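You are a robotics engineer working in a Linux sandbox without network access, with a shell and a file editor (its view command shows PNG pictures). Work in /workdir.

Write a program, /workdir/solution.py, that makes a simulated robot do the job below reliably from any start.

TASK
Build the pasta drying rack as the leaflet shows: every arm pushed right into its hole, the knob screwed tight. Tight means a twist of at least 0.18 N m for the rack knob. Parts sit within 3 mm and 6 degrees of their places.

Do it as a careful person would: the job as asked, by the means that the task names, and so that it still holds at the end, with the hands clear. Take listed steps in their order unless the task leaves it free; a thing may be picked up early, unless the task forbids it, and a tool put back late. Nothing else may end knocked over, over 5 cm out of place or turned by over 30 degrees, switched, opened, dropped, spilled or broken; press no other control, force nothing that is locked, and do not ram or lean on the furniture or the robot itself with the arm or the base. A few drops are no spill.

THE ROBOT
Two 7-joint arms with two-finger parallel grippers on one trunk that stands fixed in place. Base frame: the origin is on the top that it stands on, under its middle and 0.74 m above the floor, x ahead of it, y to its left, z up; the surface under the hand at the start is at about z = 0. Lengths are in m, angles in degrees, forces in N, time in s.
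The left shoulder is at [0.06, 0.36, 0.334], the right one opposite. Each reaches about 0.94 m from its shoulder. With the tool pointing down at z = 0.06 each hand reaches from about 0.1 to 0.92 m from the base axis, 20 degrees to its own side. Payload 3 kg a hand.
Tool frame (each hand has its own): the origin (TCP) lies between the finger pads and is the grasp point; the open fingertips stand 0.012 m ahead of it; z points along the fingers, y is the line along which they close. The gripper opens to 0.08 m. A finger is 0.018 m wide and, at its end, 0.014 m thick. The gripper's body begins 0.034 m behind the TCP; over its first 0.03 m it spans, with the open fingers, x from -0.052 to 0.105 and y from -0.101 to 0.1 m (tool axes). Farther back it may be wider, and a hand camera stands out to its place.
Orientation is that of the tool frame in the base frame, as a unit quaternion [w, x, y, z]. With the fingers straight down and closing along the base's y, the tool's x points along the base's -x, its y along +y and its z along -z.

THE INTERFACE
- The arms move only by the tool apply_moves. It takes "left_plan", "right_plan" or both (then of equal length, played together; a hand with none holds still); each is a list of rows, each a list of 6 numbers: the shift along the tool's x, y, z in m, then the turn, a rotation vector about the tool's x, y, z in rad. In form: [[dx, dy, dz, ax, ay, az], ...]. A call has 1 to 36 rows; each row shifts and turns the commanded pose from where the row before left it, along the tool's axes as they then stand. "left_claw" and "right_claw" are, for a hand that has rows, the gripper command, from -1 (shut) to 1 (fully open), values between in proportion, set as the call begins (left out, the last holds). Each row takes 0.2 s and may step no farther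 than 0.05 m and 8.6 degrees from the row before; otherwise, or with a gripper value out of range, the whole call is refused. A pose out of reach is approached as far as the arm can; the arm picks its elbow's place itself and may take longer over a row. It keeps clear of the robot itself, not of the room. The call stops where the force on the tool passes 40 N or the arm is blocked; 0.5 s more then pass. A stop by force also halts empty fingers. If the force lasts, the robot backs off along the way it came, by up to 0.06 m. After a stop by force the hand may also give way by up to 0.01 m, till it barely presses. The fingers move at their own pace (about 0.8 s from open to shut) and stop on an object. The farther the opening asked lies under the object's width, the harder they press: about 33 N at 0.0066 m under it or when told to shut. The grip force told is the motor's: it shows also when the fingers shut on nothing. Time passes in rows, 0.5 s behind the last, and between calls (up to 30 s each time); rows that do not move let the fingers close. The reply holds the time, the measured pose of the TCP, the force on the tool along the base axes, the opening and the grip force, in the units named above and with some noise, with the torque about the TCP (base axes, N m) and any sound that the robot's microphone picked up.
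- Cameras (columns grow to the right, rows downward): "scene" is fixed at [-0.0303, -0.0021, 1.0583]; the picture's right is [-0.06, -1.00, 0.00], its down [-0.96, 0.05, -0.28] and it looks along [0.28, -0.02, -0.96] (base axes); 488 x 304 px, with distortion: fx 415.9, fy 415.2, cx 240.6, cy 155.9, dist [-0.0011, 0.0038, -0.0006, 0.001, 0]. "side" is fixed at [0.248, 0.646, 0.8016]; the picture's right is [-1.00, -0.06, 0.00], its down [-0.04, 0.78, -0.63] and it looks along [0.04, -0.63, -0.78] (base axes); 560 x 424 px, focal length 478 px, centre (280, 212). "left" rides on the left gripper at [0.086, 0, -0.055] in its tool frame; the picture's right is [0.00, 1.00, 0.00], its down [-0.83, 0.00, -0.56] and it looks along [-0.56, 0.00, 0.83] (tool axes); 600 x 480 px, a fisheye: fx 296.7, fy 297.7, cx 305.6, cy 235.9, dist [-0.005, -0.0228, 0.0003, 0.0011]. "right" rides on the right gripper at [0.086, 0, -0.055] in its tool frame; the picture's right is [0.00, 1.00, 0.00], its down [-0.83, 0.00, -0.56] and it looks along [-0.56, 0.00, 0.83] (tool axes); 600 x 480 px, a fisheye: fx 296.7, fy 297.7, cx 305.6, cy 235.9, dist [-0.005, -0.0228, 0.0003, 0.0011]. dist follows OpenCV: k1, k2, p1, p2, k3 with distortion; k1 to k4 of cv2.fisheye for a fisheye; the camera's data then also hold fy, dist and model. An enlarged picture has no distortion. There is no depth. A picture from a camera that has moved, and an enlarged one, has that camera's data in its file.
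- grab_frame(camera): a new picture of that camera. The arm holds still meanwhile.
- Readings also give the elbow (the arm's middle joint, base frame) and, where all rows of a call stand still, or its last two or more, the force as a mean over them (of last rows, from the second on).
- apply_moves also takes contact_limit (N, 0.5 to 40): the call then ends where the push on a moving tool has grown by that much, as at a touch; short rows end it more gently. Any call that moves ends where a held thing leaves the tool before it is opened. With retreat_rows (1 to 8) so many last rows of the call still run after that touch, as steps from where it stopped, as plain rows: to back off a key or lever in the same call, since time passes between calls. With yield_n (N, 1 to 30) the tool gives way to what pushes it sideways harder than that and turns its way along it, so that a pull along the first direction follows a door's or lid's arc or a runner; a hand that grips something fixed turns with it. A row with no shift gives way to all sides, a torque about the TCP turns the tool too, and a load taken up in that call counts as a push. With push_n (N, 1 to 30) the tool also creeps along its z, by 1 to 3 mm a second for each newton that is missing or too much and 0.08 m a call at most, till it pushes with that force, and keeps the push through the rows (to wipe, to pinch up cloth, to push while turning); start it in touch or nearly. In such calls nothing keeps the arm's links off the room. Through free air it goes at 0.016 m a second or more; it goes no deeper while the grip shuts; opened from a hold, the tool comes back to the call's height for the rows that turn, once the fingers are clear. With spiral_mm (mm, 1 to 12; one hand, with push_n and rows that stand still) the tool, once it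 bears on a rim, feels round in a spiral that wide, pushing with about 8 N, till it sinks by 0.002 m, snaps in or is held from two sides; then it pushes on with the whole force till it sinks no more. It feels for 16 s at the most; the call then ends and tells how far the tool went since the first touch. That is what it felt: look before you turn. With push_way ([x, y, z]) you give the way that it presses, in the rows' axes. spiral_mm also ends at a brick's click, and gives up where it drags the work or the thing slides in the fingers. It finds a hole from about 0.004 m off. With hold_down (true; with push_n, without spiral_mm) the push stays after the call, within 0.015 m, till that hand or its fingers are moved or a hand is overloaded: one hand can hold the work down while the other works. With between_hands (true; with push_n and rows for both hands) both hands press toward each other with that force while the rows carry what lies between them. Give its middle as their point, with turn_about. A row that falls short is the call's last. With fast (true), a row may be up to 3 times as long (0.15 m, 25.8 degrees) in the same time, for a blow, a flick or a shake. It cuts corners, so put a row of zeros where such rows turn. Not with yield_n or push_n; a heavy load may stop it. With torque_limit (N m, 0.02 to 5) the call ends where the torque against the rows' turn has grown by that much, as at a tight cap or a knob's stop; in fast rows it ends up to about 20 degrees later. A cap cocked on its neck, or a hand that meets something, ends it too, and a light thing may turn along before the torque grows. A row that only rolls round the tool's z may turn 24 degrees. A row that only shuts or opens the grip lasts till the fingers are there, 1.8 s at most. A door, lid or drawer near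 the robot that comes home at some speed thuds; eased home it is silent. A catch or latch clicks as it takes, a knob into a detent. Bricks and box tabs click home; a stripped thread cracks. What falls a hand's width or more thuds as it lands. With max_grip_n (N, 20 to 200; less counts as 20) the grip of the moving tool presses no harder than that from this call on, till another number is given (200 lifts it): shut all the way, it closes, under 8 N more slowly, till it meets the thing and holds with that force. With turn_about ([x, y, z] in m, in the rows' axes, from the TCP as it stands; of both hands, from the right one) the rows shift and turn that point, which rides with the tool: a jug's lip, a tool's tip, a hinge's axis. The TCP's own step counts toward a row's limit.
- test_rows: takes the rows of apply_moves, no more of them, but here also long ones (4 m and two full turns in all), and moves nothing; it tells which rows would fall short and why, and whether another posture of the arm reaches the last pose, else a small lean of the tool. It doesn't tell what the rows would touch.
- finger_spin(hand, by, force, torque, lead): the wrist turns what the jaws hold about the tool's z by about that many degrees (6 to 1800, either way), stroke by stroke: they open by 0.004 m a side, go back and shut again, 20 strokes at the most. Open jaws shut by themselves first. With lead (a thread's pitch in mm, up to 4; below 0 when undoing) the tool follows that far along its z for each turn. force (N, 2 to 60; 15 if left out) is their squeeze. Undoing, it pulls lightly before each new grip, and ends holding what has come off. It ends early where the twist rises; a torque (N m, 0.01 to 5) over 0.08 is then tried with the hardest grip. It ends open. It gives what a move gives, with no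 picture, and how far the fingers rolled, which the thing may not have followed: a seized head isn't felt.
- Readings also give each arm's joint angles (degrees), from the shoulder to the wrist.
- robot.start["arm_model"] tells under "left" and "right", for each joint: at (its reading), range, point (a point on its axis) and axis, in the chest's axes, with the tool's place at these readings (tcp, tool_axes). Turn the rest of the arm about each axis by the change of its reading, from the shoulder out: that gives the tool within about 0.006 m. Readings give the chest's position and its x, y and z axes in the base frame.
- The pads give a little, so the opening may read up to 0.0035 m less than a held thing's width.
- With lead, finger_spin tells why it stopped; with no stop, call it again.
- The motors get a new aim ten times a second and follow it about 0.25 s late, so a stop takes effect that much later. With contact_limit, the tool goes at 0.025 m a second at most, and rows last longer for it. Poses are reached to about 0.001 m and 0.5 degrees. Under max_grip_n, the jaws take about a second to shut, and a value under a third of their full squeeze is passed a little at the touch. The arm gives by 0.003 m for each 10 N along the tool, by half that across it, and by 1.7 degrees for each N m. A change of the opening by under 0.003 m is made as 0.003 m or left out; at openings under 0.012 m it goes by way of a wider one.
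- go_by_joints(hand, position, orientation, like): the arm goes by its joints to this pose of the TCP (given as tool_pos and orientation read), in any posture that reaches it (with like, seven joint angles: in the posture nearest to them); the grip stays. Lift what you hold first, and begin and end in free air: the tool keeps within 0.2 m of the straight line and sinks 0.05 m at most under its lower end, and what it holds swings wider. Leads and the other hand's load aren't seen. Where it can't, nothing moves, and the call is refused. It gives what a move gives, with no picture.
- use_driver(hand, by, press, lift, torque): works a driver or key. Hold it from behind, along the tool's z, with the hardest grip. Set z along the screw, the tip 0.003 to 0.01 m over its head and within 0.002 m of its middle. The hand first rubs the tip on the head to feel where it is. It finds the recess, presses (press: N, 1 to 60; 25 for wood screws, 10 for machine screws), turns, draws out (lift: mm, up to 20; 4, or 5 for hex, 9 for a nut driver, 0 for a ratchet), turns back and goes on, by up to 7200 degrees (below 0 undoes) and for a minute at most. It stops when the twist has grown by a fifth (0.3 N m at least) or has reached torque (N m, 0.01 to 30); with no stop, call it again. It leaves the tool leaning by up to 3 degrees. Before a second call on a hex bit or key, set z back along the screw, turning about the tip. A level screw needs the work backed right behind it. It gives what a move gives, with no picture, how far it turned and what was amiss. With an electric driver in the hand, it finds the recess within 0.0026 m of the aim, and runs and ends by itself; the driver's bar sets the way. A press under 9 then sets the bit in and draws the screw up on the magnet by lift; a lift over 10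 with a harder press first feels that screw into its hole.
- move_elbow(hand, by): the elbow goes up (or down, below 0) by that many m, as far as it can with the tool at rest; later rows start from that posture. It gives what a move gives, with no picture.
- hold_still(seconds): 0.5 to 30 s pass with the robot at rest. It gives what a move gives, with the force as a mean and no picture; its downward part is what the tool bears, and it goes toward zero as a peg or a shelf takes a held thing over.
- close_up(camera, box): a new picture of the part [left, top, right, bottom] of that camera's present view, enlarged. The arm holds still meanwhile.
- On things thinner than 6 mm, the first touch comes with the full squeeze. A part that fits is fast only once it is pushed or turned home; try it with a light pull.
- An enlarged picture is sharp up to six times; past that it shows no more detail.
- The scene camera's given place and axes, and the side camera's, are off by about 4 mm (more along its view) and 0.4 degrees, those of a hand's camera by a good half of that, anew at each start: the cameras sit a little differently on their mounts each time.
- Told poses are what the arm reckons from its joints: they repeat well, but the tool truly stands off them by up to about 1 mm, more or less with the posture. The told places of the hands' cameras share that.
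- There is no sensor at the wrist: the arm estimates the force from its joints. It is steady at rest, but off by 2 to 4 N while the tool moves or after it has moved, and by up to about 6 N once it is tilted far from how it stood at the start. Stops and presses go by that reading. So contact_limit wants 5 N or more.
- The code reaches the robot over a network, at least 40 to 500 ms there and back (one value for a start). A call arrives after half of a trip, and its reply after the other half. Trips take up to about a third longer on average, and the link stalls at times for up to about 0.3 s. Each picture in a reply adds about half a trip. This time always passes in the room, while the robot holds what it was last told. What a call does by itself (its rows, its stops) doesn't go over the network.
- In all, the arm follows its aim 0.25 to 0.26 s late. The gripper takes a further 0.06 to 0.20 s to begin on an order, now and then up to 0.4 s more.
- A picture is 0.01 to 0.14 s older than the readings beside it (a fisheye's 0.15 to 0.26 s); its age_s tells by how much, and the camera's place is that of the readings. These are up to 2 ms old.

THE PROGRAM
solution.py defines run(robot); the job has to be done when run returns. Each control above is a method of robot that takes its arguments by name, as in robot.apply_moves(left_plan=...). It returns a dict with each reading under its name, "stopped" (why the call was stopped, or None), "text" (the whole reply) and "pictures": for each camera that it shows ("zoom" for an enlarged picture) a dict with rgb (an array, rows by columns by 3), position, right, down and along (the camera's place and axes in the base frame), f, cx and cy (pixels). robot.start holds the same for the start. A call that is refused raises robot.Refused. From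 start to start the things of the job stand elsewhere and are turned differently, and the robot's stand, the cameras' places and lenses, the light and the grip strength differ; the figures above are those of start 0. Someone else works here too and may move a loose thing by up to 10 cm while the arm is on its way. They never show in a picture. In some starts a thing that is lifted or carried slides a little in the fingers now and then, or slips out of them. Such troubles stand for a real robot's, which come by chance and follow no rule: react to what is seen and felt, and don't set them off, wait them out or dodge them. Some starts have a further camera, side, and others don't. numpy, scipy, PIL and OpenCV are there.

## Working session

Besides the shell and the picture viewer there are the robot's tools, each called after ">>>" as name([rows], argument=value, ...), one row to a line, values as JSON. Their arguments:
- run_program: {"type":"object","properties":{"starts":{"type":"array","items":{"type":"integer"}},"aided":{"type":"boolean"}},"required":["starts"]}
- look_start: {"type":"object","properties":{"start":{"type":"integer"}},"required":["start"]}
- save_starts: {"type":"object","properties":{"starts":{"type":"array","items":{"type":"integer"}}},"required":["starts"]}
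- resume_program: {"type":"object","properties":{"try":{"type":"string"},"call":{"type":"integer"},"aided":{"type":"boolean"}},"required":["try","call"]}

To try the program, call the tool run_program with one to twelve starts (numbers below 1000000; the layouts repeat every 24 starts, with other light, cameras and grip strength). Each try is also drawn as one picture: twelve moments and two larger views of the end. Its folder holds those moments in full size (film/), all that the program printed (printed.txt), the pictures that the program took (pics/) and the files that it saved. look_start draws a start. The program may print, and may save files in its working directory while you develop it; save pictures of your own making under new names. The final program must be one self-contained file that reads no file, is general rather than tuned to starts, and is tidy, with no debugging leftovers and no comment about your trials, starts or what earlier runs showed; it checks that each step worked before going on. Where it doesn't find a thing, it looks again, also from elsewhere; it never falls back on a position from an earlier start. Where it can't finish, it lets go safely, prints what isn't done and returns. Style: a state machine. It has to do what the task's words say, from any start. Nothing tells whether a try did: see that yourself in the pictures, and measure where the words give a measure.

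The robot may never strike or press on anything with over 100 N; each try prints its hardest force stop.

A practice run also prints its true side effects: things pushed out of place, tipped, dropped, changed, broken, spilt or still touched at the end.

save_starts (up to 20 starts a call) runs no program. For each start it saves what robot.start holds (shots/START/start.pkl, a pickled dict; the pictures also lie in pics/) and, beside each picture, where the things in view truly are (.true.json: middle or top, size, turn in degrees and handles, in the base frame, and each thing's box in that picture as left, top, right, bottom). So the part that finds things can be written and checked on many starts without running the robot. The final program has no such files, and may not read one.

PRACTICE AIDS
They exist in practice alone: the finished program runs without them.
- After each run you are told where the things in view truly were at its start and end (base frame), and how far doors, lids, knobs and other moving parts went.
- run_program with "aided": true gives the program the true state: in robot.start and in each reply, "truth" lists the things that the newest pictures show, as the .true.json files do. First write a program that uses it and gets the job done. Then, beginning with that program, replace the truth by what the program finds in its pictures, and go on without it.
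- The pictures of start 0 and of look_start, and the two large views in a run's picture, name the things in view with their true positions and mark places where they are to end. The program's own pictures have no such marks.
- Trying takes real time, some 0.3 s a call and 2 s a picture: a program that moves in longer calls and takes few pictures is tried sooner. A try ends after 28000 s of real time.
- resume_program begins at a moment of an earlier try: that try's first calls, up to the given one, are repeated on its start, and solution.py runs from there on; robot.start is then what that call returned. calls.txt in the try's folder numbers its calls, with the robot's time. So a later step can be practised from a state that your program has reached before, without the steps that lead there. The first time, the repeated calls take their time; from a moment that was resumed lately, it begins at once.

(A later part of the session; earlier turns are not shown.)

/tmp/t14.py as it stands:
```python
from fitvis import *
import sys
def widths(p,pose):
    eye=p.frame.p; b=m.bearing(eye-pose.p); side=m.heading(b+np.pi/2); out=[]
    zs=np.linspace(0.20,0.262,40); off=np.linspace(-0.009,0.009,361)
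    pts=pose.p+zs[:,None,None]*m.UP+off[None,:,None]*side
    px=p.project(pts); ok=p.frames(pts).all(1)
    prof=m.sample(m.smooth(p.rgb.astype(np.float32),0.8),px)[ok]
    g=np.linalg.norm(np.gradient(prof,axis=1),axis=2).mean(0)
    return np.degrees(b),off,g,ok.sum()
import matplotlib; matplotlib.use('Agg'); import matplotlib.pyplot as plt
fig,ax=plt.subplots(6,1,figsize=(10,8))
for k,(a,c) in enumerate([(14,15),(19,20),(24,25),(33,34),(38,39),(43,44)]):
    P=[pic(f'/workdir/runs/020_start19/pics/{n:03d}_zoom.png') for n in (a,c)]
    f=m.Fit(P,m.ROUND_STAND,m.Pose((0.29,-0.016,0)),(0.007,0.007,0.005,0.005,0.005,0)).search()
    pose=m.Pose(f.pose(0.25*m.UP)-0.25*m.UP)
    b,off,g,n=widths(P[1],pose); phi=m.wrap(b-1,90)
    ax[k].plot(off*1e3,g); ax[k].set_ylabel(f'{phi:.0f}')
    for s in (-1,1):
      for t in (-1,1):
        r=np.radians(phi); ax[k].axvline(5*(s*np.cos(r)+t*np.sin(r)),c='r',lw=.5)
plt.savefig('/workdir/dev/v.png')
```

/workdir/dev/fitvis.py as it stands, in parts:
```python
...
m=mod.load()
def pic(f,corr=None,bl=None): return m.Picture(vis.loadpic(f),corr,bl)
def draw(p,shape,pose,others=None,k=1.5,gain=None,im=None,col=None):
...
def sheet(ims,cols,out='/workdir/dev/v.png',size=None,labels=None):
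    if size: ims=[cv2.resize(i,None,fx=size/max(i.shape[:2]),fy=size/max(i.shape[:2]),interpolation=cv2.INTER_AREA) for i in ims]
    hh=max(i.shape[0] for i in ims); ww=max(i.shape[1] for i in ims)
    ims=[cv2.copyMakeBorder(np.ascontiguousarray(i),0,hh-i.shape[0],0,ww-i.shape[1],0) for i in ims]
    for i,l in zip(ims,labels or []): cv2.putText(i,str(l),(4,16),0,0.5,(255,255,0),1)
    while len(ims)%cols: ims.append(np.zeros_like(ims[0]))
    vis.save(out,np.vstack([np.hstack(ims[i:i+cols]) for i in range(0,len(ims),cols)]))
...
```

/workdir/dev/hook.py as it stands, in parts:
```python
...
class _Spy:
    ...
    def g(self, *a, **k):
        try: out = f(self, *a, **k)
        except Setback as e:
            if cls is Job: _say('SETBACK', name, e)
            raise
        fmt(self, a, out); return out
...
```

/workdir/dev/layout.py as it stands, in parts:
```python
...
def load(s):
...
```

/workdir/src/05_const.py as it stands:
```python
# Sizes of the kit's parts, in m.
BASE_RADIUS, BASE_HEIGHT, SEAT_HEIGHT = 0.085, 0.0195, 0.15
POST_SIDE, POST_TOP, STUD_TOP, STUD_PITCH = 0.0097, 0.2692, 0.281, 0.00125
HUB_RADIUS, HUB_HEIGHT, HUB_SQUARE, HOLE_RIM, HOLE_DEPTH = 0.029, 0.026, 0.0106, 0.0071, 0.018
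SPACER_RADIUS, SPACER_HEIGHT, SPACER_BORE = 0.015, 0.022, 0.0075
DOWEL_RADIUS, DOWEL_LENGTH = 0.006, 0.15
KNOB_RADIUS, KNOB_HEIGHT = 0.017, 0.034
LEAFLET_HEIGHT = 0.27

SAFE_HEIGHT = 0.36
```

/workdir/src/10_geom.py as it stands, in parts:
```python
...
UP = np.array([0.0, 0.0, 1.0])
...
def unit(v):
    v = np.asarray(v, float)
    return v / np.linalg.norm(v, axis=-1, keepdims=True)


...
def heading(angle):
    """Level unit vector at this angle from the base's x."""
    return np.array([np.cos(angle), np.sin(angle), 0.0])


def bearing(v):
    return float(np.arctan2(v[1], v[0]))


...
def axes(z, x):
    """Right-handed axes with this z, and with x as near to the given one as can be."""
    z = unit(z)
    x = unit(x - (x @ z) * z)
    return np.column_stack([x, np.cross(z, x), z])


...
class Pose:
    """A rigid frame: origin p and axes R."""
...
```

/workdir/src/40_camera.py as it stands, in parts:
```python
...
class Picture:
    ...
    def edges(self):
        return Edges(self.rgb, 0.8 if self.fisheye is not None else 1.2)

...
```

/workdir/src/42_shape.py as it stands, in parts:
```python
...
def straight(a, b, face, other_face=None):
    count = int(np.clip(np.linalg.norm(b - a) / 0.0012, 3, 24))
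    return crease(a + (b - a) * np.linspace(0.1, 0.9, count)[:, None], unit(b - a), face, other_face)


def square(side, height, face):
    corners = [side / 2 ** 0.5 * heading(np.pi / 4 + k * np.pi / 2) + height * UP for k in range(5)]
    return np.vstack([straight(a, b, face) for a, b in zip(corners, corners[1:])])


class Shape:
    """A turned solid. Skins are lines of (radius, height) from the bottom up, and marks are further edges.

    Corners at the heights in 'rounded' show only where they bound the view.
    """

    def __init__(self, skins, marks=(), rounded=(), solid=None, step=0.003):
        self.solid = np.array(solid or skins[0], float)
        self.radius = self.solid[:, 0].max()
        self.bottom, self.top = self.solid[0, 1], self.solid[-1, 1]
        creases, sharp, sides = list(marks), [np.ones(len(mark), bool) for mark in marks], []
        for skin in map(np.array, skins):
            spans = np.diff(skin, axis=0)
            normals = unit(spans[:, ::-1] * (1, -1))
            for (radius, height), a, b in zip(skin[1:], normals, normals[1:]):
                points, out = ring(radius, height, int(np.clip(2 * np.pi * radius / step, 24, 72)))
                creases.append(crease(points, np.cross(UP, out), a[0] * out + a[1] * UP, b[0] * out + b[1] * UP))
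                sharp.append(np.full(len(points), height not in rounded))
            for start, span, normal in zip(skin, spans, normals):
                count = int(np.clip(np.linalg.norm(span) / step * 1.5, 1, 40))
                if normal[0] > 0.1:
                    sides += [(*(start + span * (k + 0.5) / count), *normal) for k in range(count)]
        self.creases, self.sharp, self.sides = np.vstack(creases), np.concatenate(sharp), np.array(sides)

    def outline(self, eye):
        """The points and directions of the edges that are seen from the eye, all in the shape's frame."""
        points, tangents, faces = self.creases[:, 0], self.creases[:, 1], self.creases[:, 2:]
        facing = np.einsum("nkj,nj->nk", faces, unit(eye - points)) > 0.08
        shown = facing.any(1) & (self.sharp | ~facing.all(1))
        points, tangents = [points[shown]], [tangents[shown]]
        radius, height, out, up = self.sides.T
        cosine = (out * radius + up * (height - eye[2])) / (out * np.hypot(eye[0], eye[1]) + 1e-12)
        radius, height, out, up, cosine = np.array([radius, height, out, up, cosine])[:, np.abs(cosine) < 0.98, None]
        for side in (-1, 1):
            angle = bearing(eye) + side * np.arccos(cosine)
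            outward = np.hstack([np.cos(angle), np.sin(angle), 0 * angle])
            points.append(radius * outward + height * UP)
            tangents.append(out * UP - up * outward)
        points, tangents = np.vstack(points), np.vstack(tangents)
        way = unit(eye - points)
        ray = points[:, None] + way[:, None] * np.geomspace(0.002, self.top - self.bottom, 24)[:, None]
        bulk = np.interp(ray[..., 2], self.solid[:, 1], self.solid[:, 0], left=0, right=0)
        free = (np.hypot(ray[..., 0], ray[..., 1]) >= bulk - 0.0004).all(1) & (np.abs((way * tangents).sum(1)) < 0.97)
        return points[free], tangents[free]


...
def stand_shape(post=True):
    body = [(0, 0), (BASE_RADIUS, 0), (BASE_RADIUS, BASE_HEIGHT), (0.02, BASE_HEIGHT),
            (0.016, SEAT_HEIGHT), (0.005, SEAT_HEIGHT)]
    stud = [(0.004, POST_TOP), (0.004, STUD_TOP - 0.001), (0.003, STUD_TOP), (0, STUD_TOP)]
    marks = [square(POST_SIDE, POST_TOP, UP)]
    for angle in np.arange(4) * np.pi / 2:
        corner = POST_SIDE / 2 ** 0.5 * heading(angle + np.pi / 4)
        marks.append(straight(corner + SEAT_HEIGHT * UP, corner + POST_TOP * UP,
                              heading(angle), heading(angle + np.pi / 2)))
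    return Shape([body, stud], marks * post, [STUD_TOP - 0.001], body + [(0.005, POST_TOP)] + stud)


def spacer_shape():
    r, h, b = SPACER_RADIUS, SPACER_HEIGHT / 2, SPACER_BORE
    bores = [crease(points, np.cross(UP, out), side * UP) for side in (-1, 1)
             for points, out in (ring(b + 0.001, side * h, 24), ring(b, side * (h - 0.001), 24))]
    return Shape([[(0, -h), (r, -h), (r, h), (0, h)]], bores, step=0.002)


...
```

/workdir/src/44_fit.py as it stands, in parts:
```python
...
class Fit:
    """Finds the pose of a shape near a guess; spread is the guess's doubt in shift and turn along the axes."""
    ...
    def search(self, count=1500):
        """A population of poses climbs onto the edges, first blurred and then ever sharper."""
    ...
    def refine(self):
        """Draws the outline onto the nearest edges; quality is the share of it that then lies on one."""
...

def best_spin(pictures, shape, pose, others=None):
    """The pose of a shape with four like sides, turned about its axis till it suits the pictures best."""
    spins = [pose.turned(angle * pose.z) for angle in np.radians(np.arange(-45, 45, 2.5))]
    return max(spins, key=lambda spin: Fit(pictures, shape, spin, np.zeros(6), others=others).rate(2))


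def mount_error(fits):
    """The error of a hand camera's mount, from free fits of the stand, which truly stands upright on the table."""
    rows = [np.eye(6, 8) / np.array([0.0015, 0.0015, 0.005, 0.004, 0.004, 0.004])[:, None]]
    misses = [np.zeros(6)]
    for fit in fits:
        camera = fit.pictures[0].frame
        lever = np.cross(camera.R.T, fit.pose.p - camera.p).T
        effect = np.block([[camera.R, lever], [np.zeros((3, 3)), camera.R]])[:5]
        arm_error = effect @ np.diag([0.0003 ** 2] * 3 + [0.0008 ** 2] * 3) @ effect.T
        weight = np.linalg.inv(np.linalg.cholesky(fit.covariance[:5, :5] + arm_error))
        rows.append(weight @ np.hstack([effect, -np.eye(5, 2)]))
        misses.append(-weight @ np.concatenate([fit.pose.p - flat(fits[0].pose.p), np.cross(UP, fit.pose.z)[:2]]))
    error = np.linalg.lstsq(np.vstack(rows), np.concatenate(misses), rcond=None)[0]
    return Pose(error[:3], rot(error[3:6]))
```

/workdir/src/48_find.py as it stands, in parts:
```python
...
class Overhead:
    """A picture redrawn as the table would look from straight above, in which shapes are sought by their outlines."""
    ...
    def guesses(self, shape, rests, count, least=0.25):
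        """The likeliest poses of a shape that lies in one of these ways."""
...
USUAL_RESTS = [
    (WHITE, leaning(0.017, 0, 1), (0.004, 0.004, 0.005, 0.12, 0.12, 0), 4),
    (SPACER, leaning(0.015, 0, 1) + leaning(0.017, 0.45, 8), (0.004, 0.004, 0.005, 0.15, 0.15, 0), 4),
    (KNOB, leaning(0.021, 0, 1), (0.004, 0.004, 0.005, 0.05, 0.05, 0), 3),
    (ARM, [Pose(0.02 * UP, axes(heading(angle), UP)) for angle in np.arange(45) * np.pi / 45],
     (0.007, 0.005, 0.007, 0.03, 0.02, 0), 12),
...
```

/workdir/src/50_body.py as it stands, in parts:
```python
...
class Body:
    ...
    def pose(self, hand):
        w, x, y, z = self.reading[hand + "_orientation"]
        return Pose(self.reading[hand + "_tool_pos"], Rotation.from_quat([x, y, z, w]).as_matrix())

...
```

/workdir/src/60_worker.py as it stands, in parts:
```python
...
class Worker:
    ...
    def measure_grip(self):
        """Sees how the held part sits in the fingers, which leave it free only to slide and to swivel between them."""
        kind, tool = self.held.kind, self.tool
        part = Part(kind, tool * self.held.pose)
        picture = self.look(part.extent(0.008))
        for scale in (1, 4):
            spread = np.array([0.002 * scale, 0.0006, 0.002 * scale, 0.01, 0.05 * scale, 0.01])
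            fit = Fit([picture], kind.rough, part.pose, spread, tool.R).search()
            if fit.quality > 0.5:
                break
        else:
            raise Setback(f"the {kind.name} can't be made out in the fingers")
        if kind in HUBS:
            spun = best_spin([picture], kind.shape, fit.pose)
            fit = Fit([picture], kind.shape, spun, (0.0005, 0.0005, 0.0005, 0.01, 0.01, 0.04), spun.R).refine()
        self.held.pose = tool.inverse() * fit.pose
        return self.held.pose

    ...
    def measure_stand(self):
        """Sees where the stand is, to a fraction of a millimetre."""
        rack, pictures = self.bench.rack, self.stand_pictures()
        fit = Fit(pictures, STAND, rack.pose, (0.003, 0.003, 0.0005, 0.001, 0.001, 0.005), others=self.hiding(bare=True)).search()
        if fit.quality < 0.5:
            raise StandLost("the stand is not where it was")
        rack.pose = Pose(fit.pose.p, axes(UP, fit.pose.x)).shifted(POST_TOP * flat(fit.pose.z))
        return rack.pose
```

View /workdir/dev/v.png

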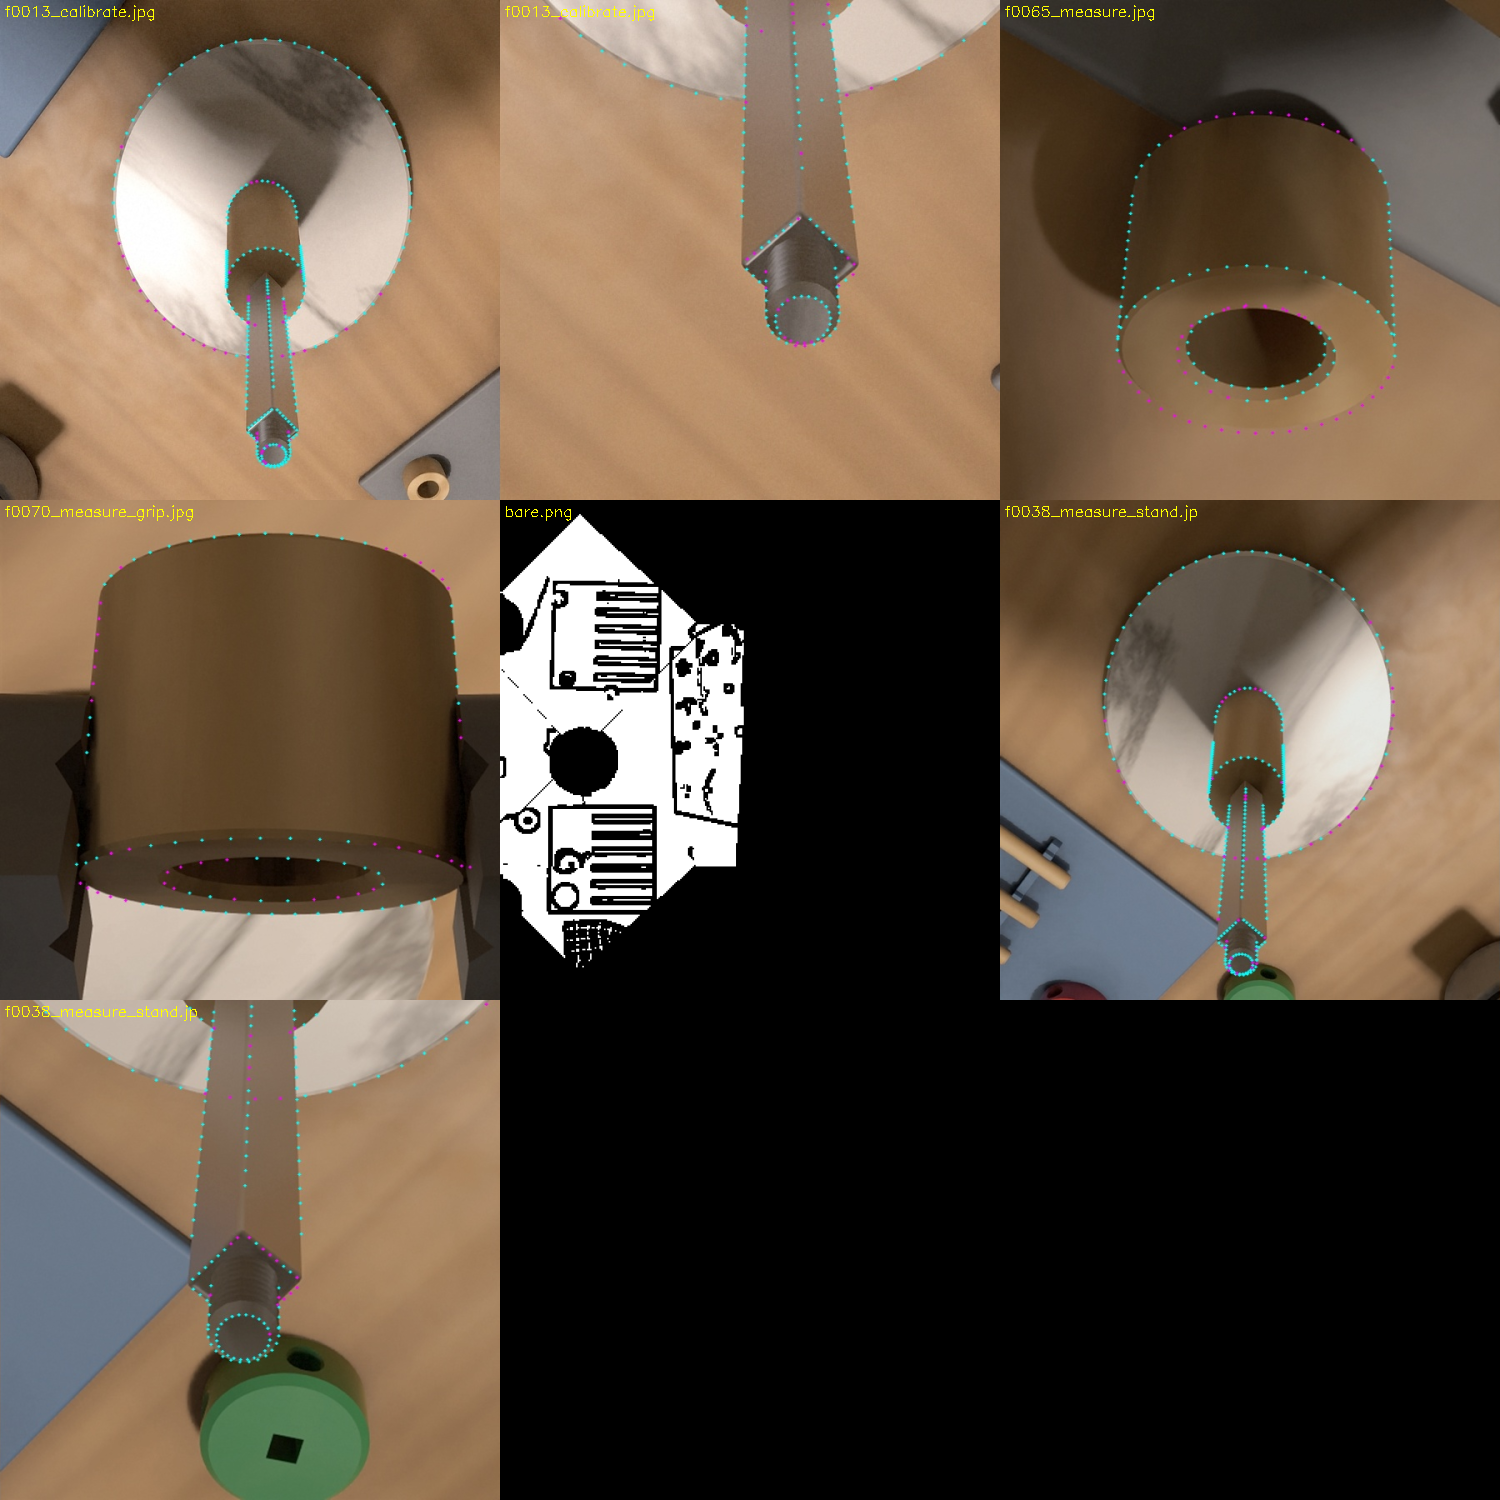

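```bash
cd /workdir && python3 - <<'E'
s=open('/tmp/t14.py').read()
s=s.replace("import matplotlib; matplotlib.use('Agg'); import matplotlib.pyplot as plt\nfig,ax=plt.subplots(6,1,figsize=(10,8))\n","")
s=s[:s.index("    ax[k].plot")]+'''    r=np.radians(phi); pk=[i for i in range(1,len(g)-1) if g[i]>g[i-1] and g[i]>=g[i+1] and g[i]>0.12*g.max()]
    print(f'phi {phi:5.1f} n{n} corners',np.round(sorted(5*(s*np.cos(r)+t*np.sin(r)) for s in (-1,1) for t in (-1,1)),2),'peaks',[(round(float(off[i]*1e3),2),round(float(g[i]),1)) for i in pk])
'''
open('/tmp/t14.py','w').write(s)
E
./py /tmp/t14.py
```

```text
phi -41.6 n40 corners [-7.06 -0.42  0.42  7.06] peaks [(-6.75, 14.1), (-0.85, 2.1), (0.0, 2.0), (6.85, 10.7)]
phi  33.3 n40 corners [-6.92 -1.44  1.44  6.92] peaks [(-6.8, 6.5), (1.05, 2.1), (1.5, 1.8), (1.8, 2.0), (6.65, 11.5)]
phi  15.3 n40 corners [-6.14 -3.51  3.51  6.14] peaks [(-6.25, 14.9), (3.9, 3.3), (5.9, 10.5)]
phi -19.3 n40 corners [-6.37 -3.07  3.07  6.37] peaks [(-6.05, 7.2), (-3.5, 3.0), (6.4, 11.0)]
phi -36.8 n40 corners [-7. -1.  1.  7.] peaks [(-6.7, 4.3), (-1.55, 0.9), (6.8, 6.6)]
phi  38.3 n40 corners [-7.02 -0.83  0.83  7.02] peaks [(-6.8, 13.2), (6.75, 11.5)]
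```

```bash
cd /workdir && python3 - <<'E'
def sub(f,a,b):
    s=open(f).read(); assert a in s,(f,a); open(f,'w').write(s.replace(a,b))
sub('src/05_const.py','POST_SIDE, POST_TOP, STUD_TOP, STUD_PITCH = 0.0097, 0.2692, 0.281, 0.00125','POST_SIDE, POST_BEVEL, POST_TOP, STUD_TOP, STUD_PITCH = 0.01, 0.0004, 0.2692, 0.281, 0.00125')
sub('src/42_shape.py','''    Corners at the heights in 'rounded' show only where they bound the view.
    """

    def __init__(self, skins, marks=(), rounded=(), solid=None, step=0.003):''','''    Soft marks, and corners at the heights in 'rounded', show only where they bound the view.
    """

    def __init__(self, skins, marks=(), soft=(), rounded=(), solid=None, step=0.003):''')
sub('src/42_shape.py','''        creases, sharp, sides = list(marks), [np.ones(len(mark), bool) for mark in marks], []
''','''        creases, sides = [*marks, *soft], []
        sharp = [np.full(len(mark), k < len(marks)) for k, mark in enumerate(creases)]
''')
sub('src/42_shape.py','''        facing = np.einsum("nkj,nj->nk", faces, unit(eye - points)) > 0.08
        shown = facing.any(1) & (self.sharp | ~facing.all(1))
''','''        facing = np.einsum("nkj,nj->nk", faces, unit(eye - points))
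        shown = np.where(self.sharp, facing.max(1) > 0.08, facing.prod(1) < 0)
''')
s=open('src/42_shape.py').read()
a=s.index('    marks = [square(POST_SIDE, POST_TOP, UP)]'); b=s.index('def spacer_shape')
s=s[:a]+'''    edges = []
    for angle in np.arange(4) * np.pi / 2:
        for side in (-1, 1):
            corner = POST_SIDE / 2 * heading(angle) + side * (POST_SIDE / 2 - POST_BEVEL) * heading(angle + np.pi / 2)
            edges.append(straight(corner + (SEAT_HEIGHT + 0.04) * UP, corner + POST_TOP * UP,
                                  heading(angle), heading(angle + side * np.pi / 4)))
    return Shape([body, stud], soft=edges * post, rounded=[STUD_TOP - 0.001], solid=body + [(0.005, POST_TOP)] + stud)


'''+s[b:]
open('src/42_shape.py','w').write(s)
s=open('src/44_fit.py').read()
a=s.index('def best_spin'); b=s.index('def mount_error')
s=s[:a]+'''def best_spin(fits, shape):
    """The bearing of a shape with four like sides that suits best where these fits have found its round form."""
    def rate(angle):
        return sum(Fit(fit.pictures, shape, spun(fit.pose, angle), np.zeros(6), others=fit.others).rate(2) for fit in fits)

    return max(np.radians(np.arange(0, 90, 2.5)), key=rate)


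def spun(pose, angle):
    """The pose turned about its own axis, so that its x has this bearing."""
    return Pose(pose.p, axes(pose.z, heading(angle)))


'''+s[b:]
open('src/44_fit.py','w').write(s)
sub('src/60_worker.py','''            spun = best_spin([picture], kind.shape, fit.pose)
            fit = Fit([picture], kind.shape, spun, (0.0005, 0.0005, 0.0005, 0.01, 0.01, 0.04), spun.R).refine()
''','''            pose = spun(fit.pose, best_spin([fit], kind.shape))
            fit = Fit([picture], kind.shape, pose, (0.0005, 0.0005, 0.0005, 0.01, 0.01, 0.04), pose.R).refine()
''')
sub('src/60_worker.py','(0.003, 0.003, 0.0005, 0.001, 0.001, 0.005)','(0.003, 0.003, 0.0005, 0.001, 0.001, 0)')
E
cat > /tmp/t15.py <<'E'
from fitvis import *
fits=[]
for k,(a,c) in enumerate([(14,15),(19,20),(24,25),(33,34),(38,39),(43,44)]):
    P=[pic(f'/workdir/runs/020_start19/pics/{n:03d}_zoom.png') for n in (a,c)]
    fits.append(m.Fit(P,m.ROUND_STAND,m.Pose((0.29,-0.016,0)),(0.007,0.007,0.005,0.005,0.005,0)).search())
t=time.time(); yaw=m.best_spin(fits,m.STAND); print(np.degrees(yaw),time.time()-t)
for f in fits:
    g=m.Fit(f.pictures,m.STAND,m.spun(f.pose,yaw),(0.0003,0.0003,0.0003,0.001,0.001,0.05)).refine(); print(round(g.quality,2),np.degrees(m.bearing(g.pose.x)).round(2),np.degrees(g.covariance[5,5]**.5).round(2))
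import layout,truth
b,room,rack,parts=layout.load(19); ims=[]
import glob
for f in sorted(glob.glob('/workdir/runs/020_start19/pics/*_zoom.png'))[15:23]:
    p=pic(f); o=m.Overhead(p,room); kind,poses,spread,count=m.USUAL_RESTS[3]; im=None; bad=0
    for sc,g in o.guesses(kind.rough,poses,count):
        F=m.Fit([p],kind.rough,g,spread,g.R).search(480)
        if F.quality>0.58 and F.seen>0.92:
            near=min(parts,key=lambda q:np.linalg.norm(q.pose.p-F.pose.p)); e=(F.pose.p-near.pose.p)*1e3
            if np.linalg.norm(e)>9: print(f[-12:],round(float(sc),2),round(F.quality,2),e.round(),((g.p-near.pose.p)*1e3).round()); im=draw(p,kind.rough,F.pose,k=1,gain=0.7,im=im)
    if im is not None: ims.append(im)
sheet(ims[:3],3,size=500)
E
./py /tmp/t15.py
```

```text
2.5 0.3515613079071045
0.84 1.91 2.23
0.86 1.97 1.06
0.89 0.82 0.44
0.91 0.24 0.51
0.86 1.05 1.6
0.85 1.76 1.62
058_zoom.png 0.52 0.62 [80.  3. -9.] [79.  4. -4.]
058_zoom.png 0.48 0.68 [11. -0. -2.] [36. -0. -4.]
058_zoom.png 0.45 0.71 [ 9. -3. -7.] [41. -0. -4.]
062_zoom.png 0.42 0.78 [  9.   5. -15.] [12. 13. -4.]
062_zoom.png 0.41 0.83 [ -7.   6. -17.] [-13.  13.  -4.]
078_zoom.png 0.52 0.59 [33. -0. -9.] [32. -0. -4.]
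```

```bash
cd /workdir && ls -la . src dev runs | head -150 && wc -l src/*.py
```

```text
.:
total 132
drwxr-xr-x  9 agent agent  4096 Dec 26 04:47 .
drwxr-xr-x 22 root  root   4096 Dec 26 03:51 ..
drwxr-xr-x  2 agent agent  4096 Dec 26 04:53 __pycache__
drwxr-xr-x  2 agent agent  4096 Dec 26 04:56 dev
drwxr-xr-x  2 agent agent  4096 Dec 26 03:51 pics
-rwxr-xr-x  1 agent agent   120 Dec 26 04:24 py
drwxr-xr-x 21 agent agent  4096 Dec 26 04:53 runs
drwxr-xr-x 26 agent agent  4096 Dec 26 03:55 shots
-rw-r--r--  1 agent agent 91891 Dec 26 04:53 solution.py
drwxr-xr-x  2 agent agent  4096 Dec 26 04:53 src
drwxr-xr-x  3 agent agent  4096 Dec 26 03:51 start0

dev:
total 12740
drwxr-xr-x 2 agent agent    4096 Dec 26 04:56 .
drwxr-xr-x 9 agent agent    4096 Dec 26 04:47 ..
-rwxr-xr-x 1 agent agent     375 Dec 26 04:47 build.sh
-rw-r--r-- 1 agent agent    4691 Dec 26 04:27 dims.py
-rw-r--r-- 1 agent agent    1666 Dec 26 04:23 fitvis.py
-rw-r--r-- 1 agent agent    4343 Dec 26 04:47 hook.py
-rw-r--r-- 1 agent agent    1686 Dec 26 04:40 layout.py
-rw-r--r-- 1 agent agent    4268 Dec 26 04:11 lib0.py
-rw-r--r-- 1 agent agent 4192394 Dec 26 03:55 m0.png
-rw-r--r-- 1 agent agent 4180468 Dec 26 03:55 m1.png
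-rw-r--r-- 1 agent agent     217 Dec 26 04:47 mod.py
-rw-r--r-- 1 agent agent     660 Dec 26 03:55 mont.py
-rw-r--r-- 1 agent agent     447 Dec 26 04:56 show.py
-rw-r--r-- 1 agent agent     559 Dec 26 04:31 svy.py
-rw-r--r-- 1 agent agent    2505 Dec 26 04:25 t_cal.py
-rw-r--r-- 1 agent agent    1824 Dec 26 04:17 t_gbj.py
-rw-r--r-- 1 agent agent    1158 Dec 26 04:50 t_park.py
-rw-r--r-- 1 agent agent    2068 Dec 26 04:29 t_survey.py
-rw-r--r-- 1 agent agent     841 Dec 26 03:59 tile.py
-rw-r--r-- 1 agent agent     682 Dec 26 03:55 truth.py
-rw-r--r-- 1 agent agent  914618 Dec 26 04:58 v.png
-rw-r--r-- 1 agent agent 3658961 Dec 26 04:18 v2.png
-rw-r--r-- 1 agent agent    2360 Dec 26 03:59 vis.py

runs:
total 84
drwxr-xr-x 21 agent agent 4096 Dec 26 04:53 .
drwxr-xr-x  9 agent agent 4096 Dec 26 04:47 ..
drwxr-xr-x  3 agent agent 4096 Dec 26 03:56 003_start5
drwxr-xr-x  4 agent agent 4096 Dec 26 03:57 004_start5
drwxr-xr-x  4 agent agent 4096 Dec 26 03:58 005_start5
drwxr-xr-x  4 agent agent 4096 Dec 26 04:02 006_start5
drwxr-xr-x  4 agent agent 4096 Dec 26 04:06 007_start19
drwxr-xr-x  4 agent agent 4096 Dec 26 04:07 008_start19
drwxr-xr-x  4 agent agent 4096 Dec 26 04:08 009_start19
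drwxr-xr-x  4 agent agent 4096 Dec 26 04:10 010_start19
drwxr-xr-x  4 agent agent 4096 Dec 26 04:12 011_start19
drwxr-xr-x  4 agent agent 4096 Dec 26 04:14 012_start19
drwxr-xr-x  4 agent agent 4096 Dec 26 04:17 013_start19
drwxr-xr-x  4 agent agent 4096 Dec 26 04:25 014_start5
drwxr-xr-x  4 agent agent 4096 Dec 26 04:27 015_start5
drwxr-xr-x  4 agent agent 4096 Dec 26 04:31 016_start0
drwxr-xr-x  4 agent agent 4096 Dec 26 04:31 016_start14
drwxr-xr-x  4 agent agent 4096 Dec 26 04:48 017_start19
drwxr-xr-x  4 agent agent 4096 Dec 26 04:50 018_start19
drwxr-xr-x  4 agent agent 4096 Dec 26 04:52 019_start19
drwxr-xr-x  4 agent agent 4096 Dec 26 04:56 020_start19

src:
total 128
drwxr-xr-x 2 agent agent  4096 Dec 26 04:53 .
drwxr-xr-x 9 agent agent  4096 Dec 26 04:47 ..
-rw-r--r-- 1 agent agent   220 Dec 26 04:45 00_head.py
-rw-r--r-- 1 agent agent   470 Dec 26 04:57 05_const.py
-rw-r--r-- 1 agent agent  2840 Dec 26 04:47 10_geom.py
-rw-r--r-- 1 agent agent  6779 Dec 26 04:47 20_arm.py
-rw-r--r-- 1 agent agent  6294 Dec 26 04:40 30_space.py
-rw-r--r-- 1 agent agent  5481 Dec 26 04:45 40_camera.py
-rw-r--r-- 1 agent agent  6372 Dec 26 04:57 42_shape.py
-rw-r--r-- 1 agent agent  6409 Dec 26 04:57 44_fit.py
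-rw-r--r-- 1 agent agent  4729 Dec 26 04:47 46_kit.py
-rw-r--r-- 1 agent agent  7679 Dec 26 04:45 48_find.py
-rw-r--r-- 1 agent agent  4889 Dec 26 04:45 50_body.py
-rw-r--r-- 1 agent agent  6764 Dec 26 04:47 52_plan.py
-rw-r--r-- 1 agent agent  2959 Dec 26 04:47 54_bench.py
-rw-r--r-- 1 agent agent  7239 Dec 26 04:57 60_worker.py
-rw-r--r-- 1 agent agent  5927 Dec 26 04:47 70_choose.py
-rw-r--r-- 1 agent agent 12802 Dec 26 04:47 90_job.py
    9 src/00_head.py
   10 src/05_const.py
   99 src/10_geom.py
  127 src/20_arm.py
  124 src/30_space.py
  109 src/40_camera.py
  120 src/42_shape.py
  120 src/44_fit.py
  106 src/46_kit.py
  148 src/48_find.py
  100 src/50_body.py
  147 src/52_plan.py
   55 src/54_bench.py
  155 src/60_worker.py
  116 src/70_choose.py
  268 src/90_job.py
 1813 total
```

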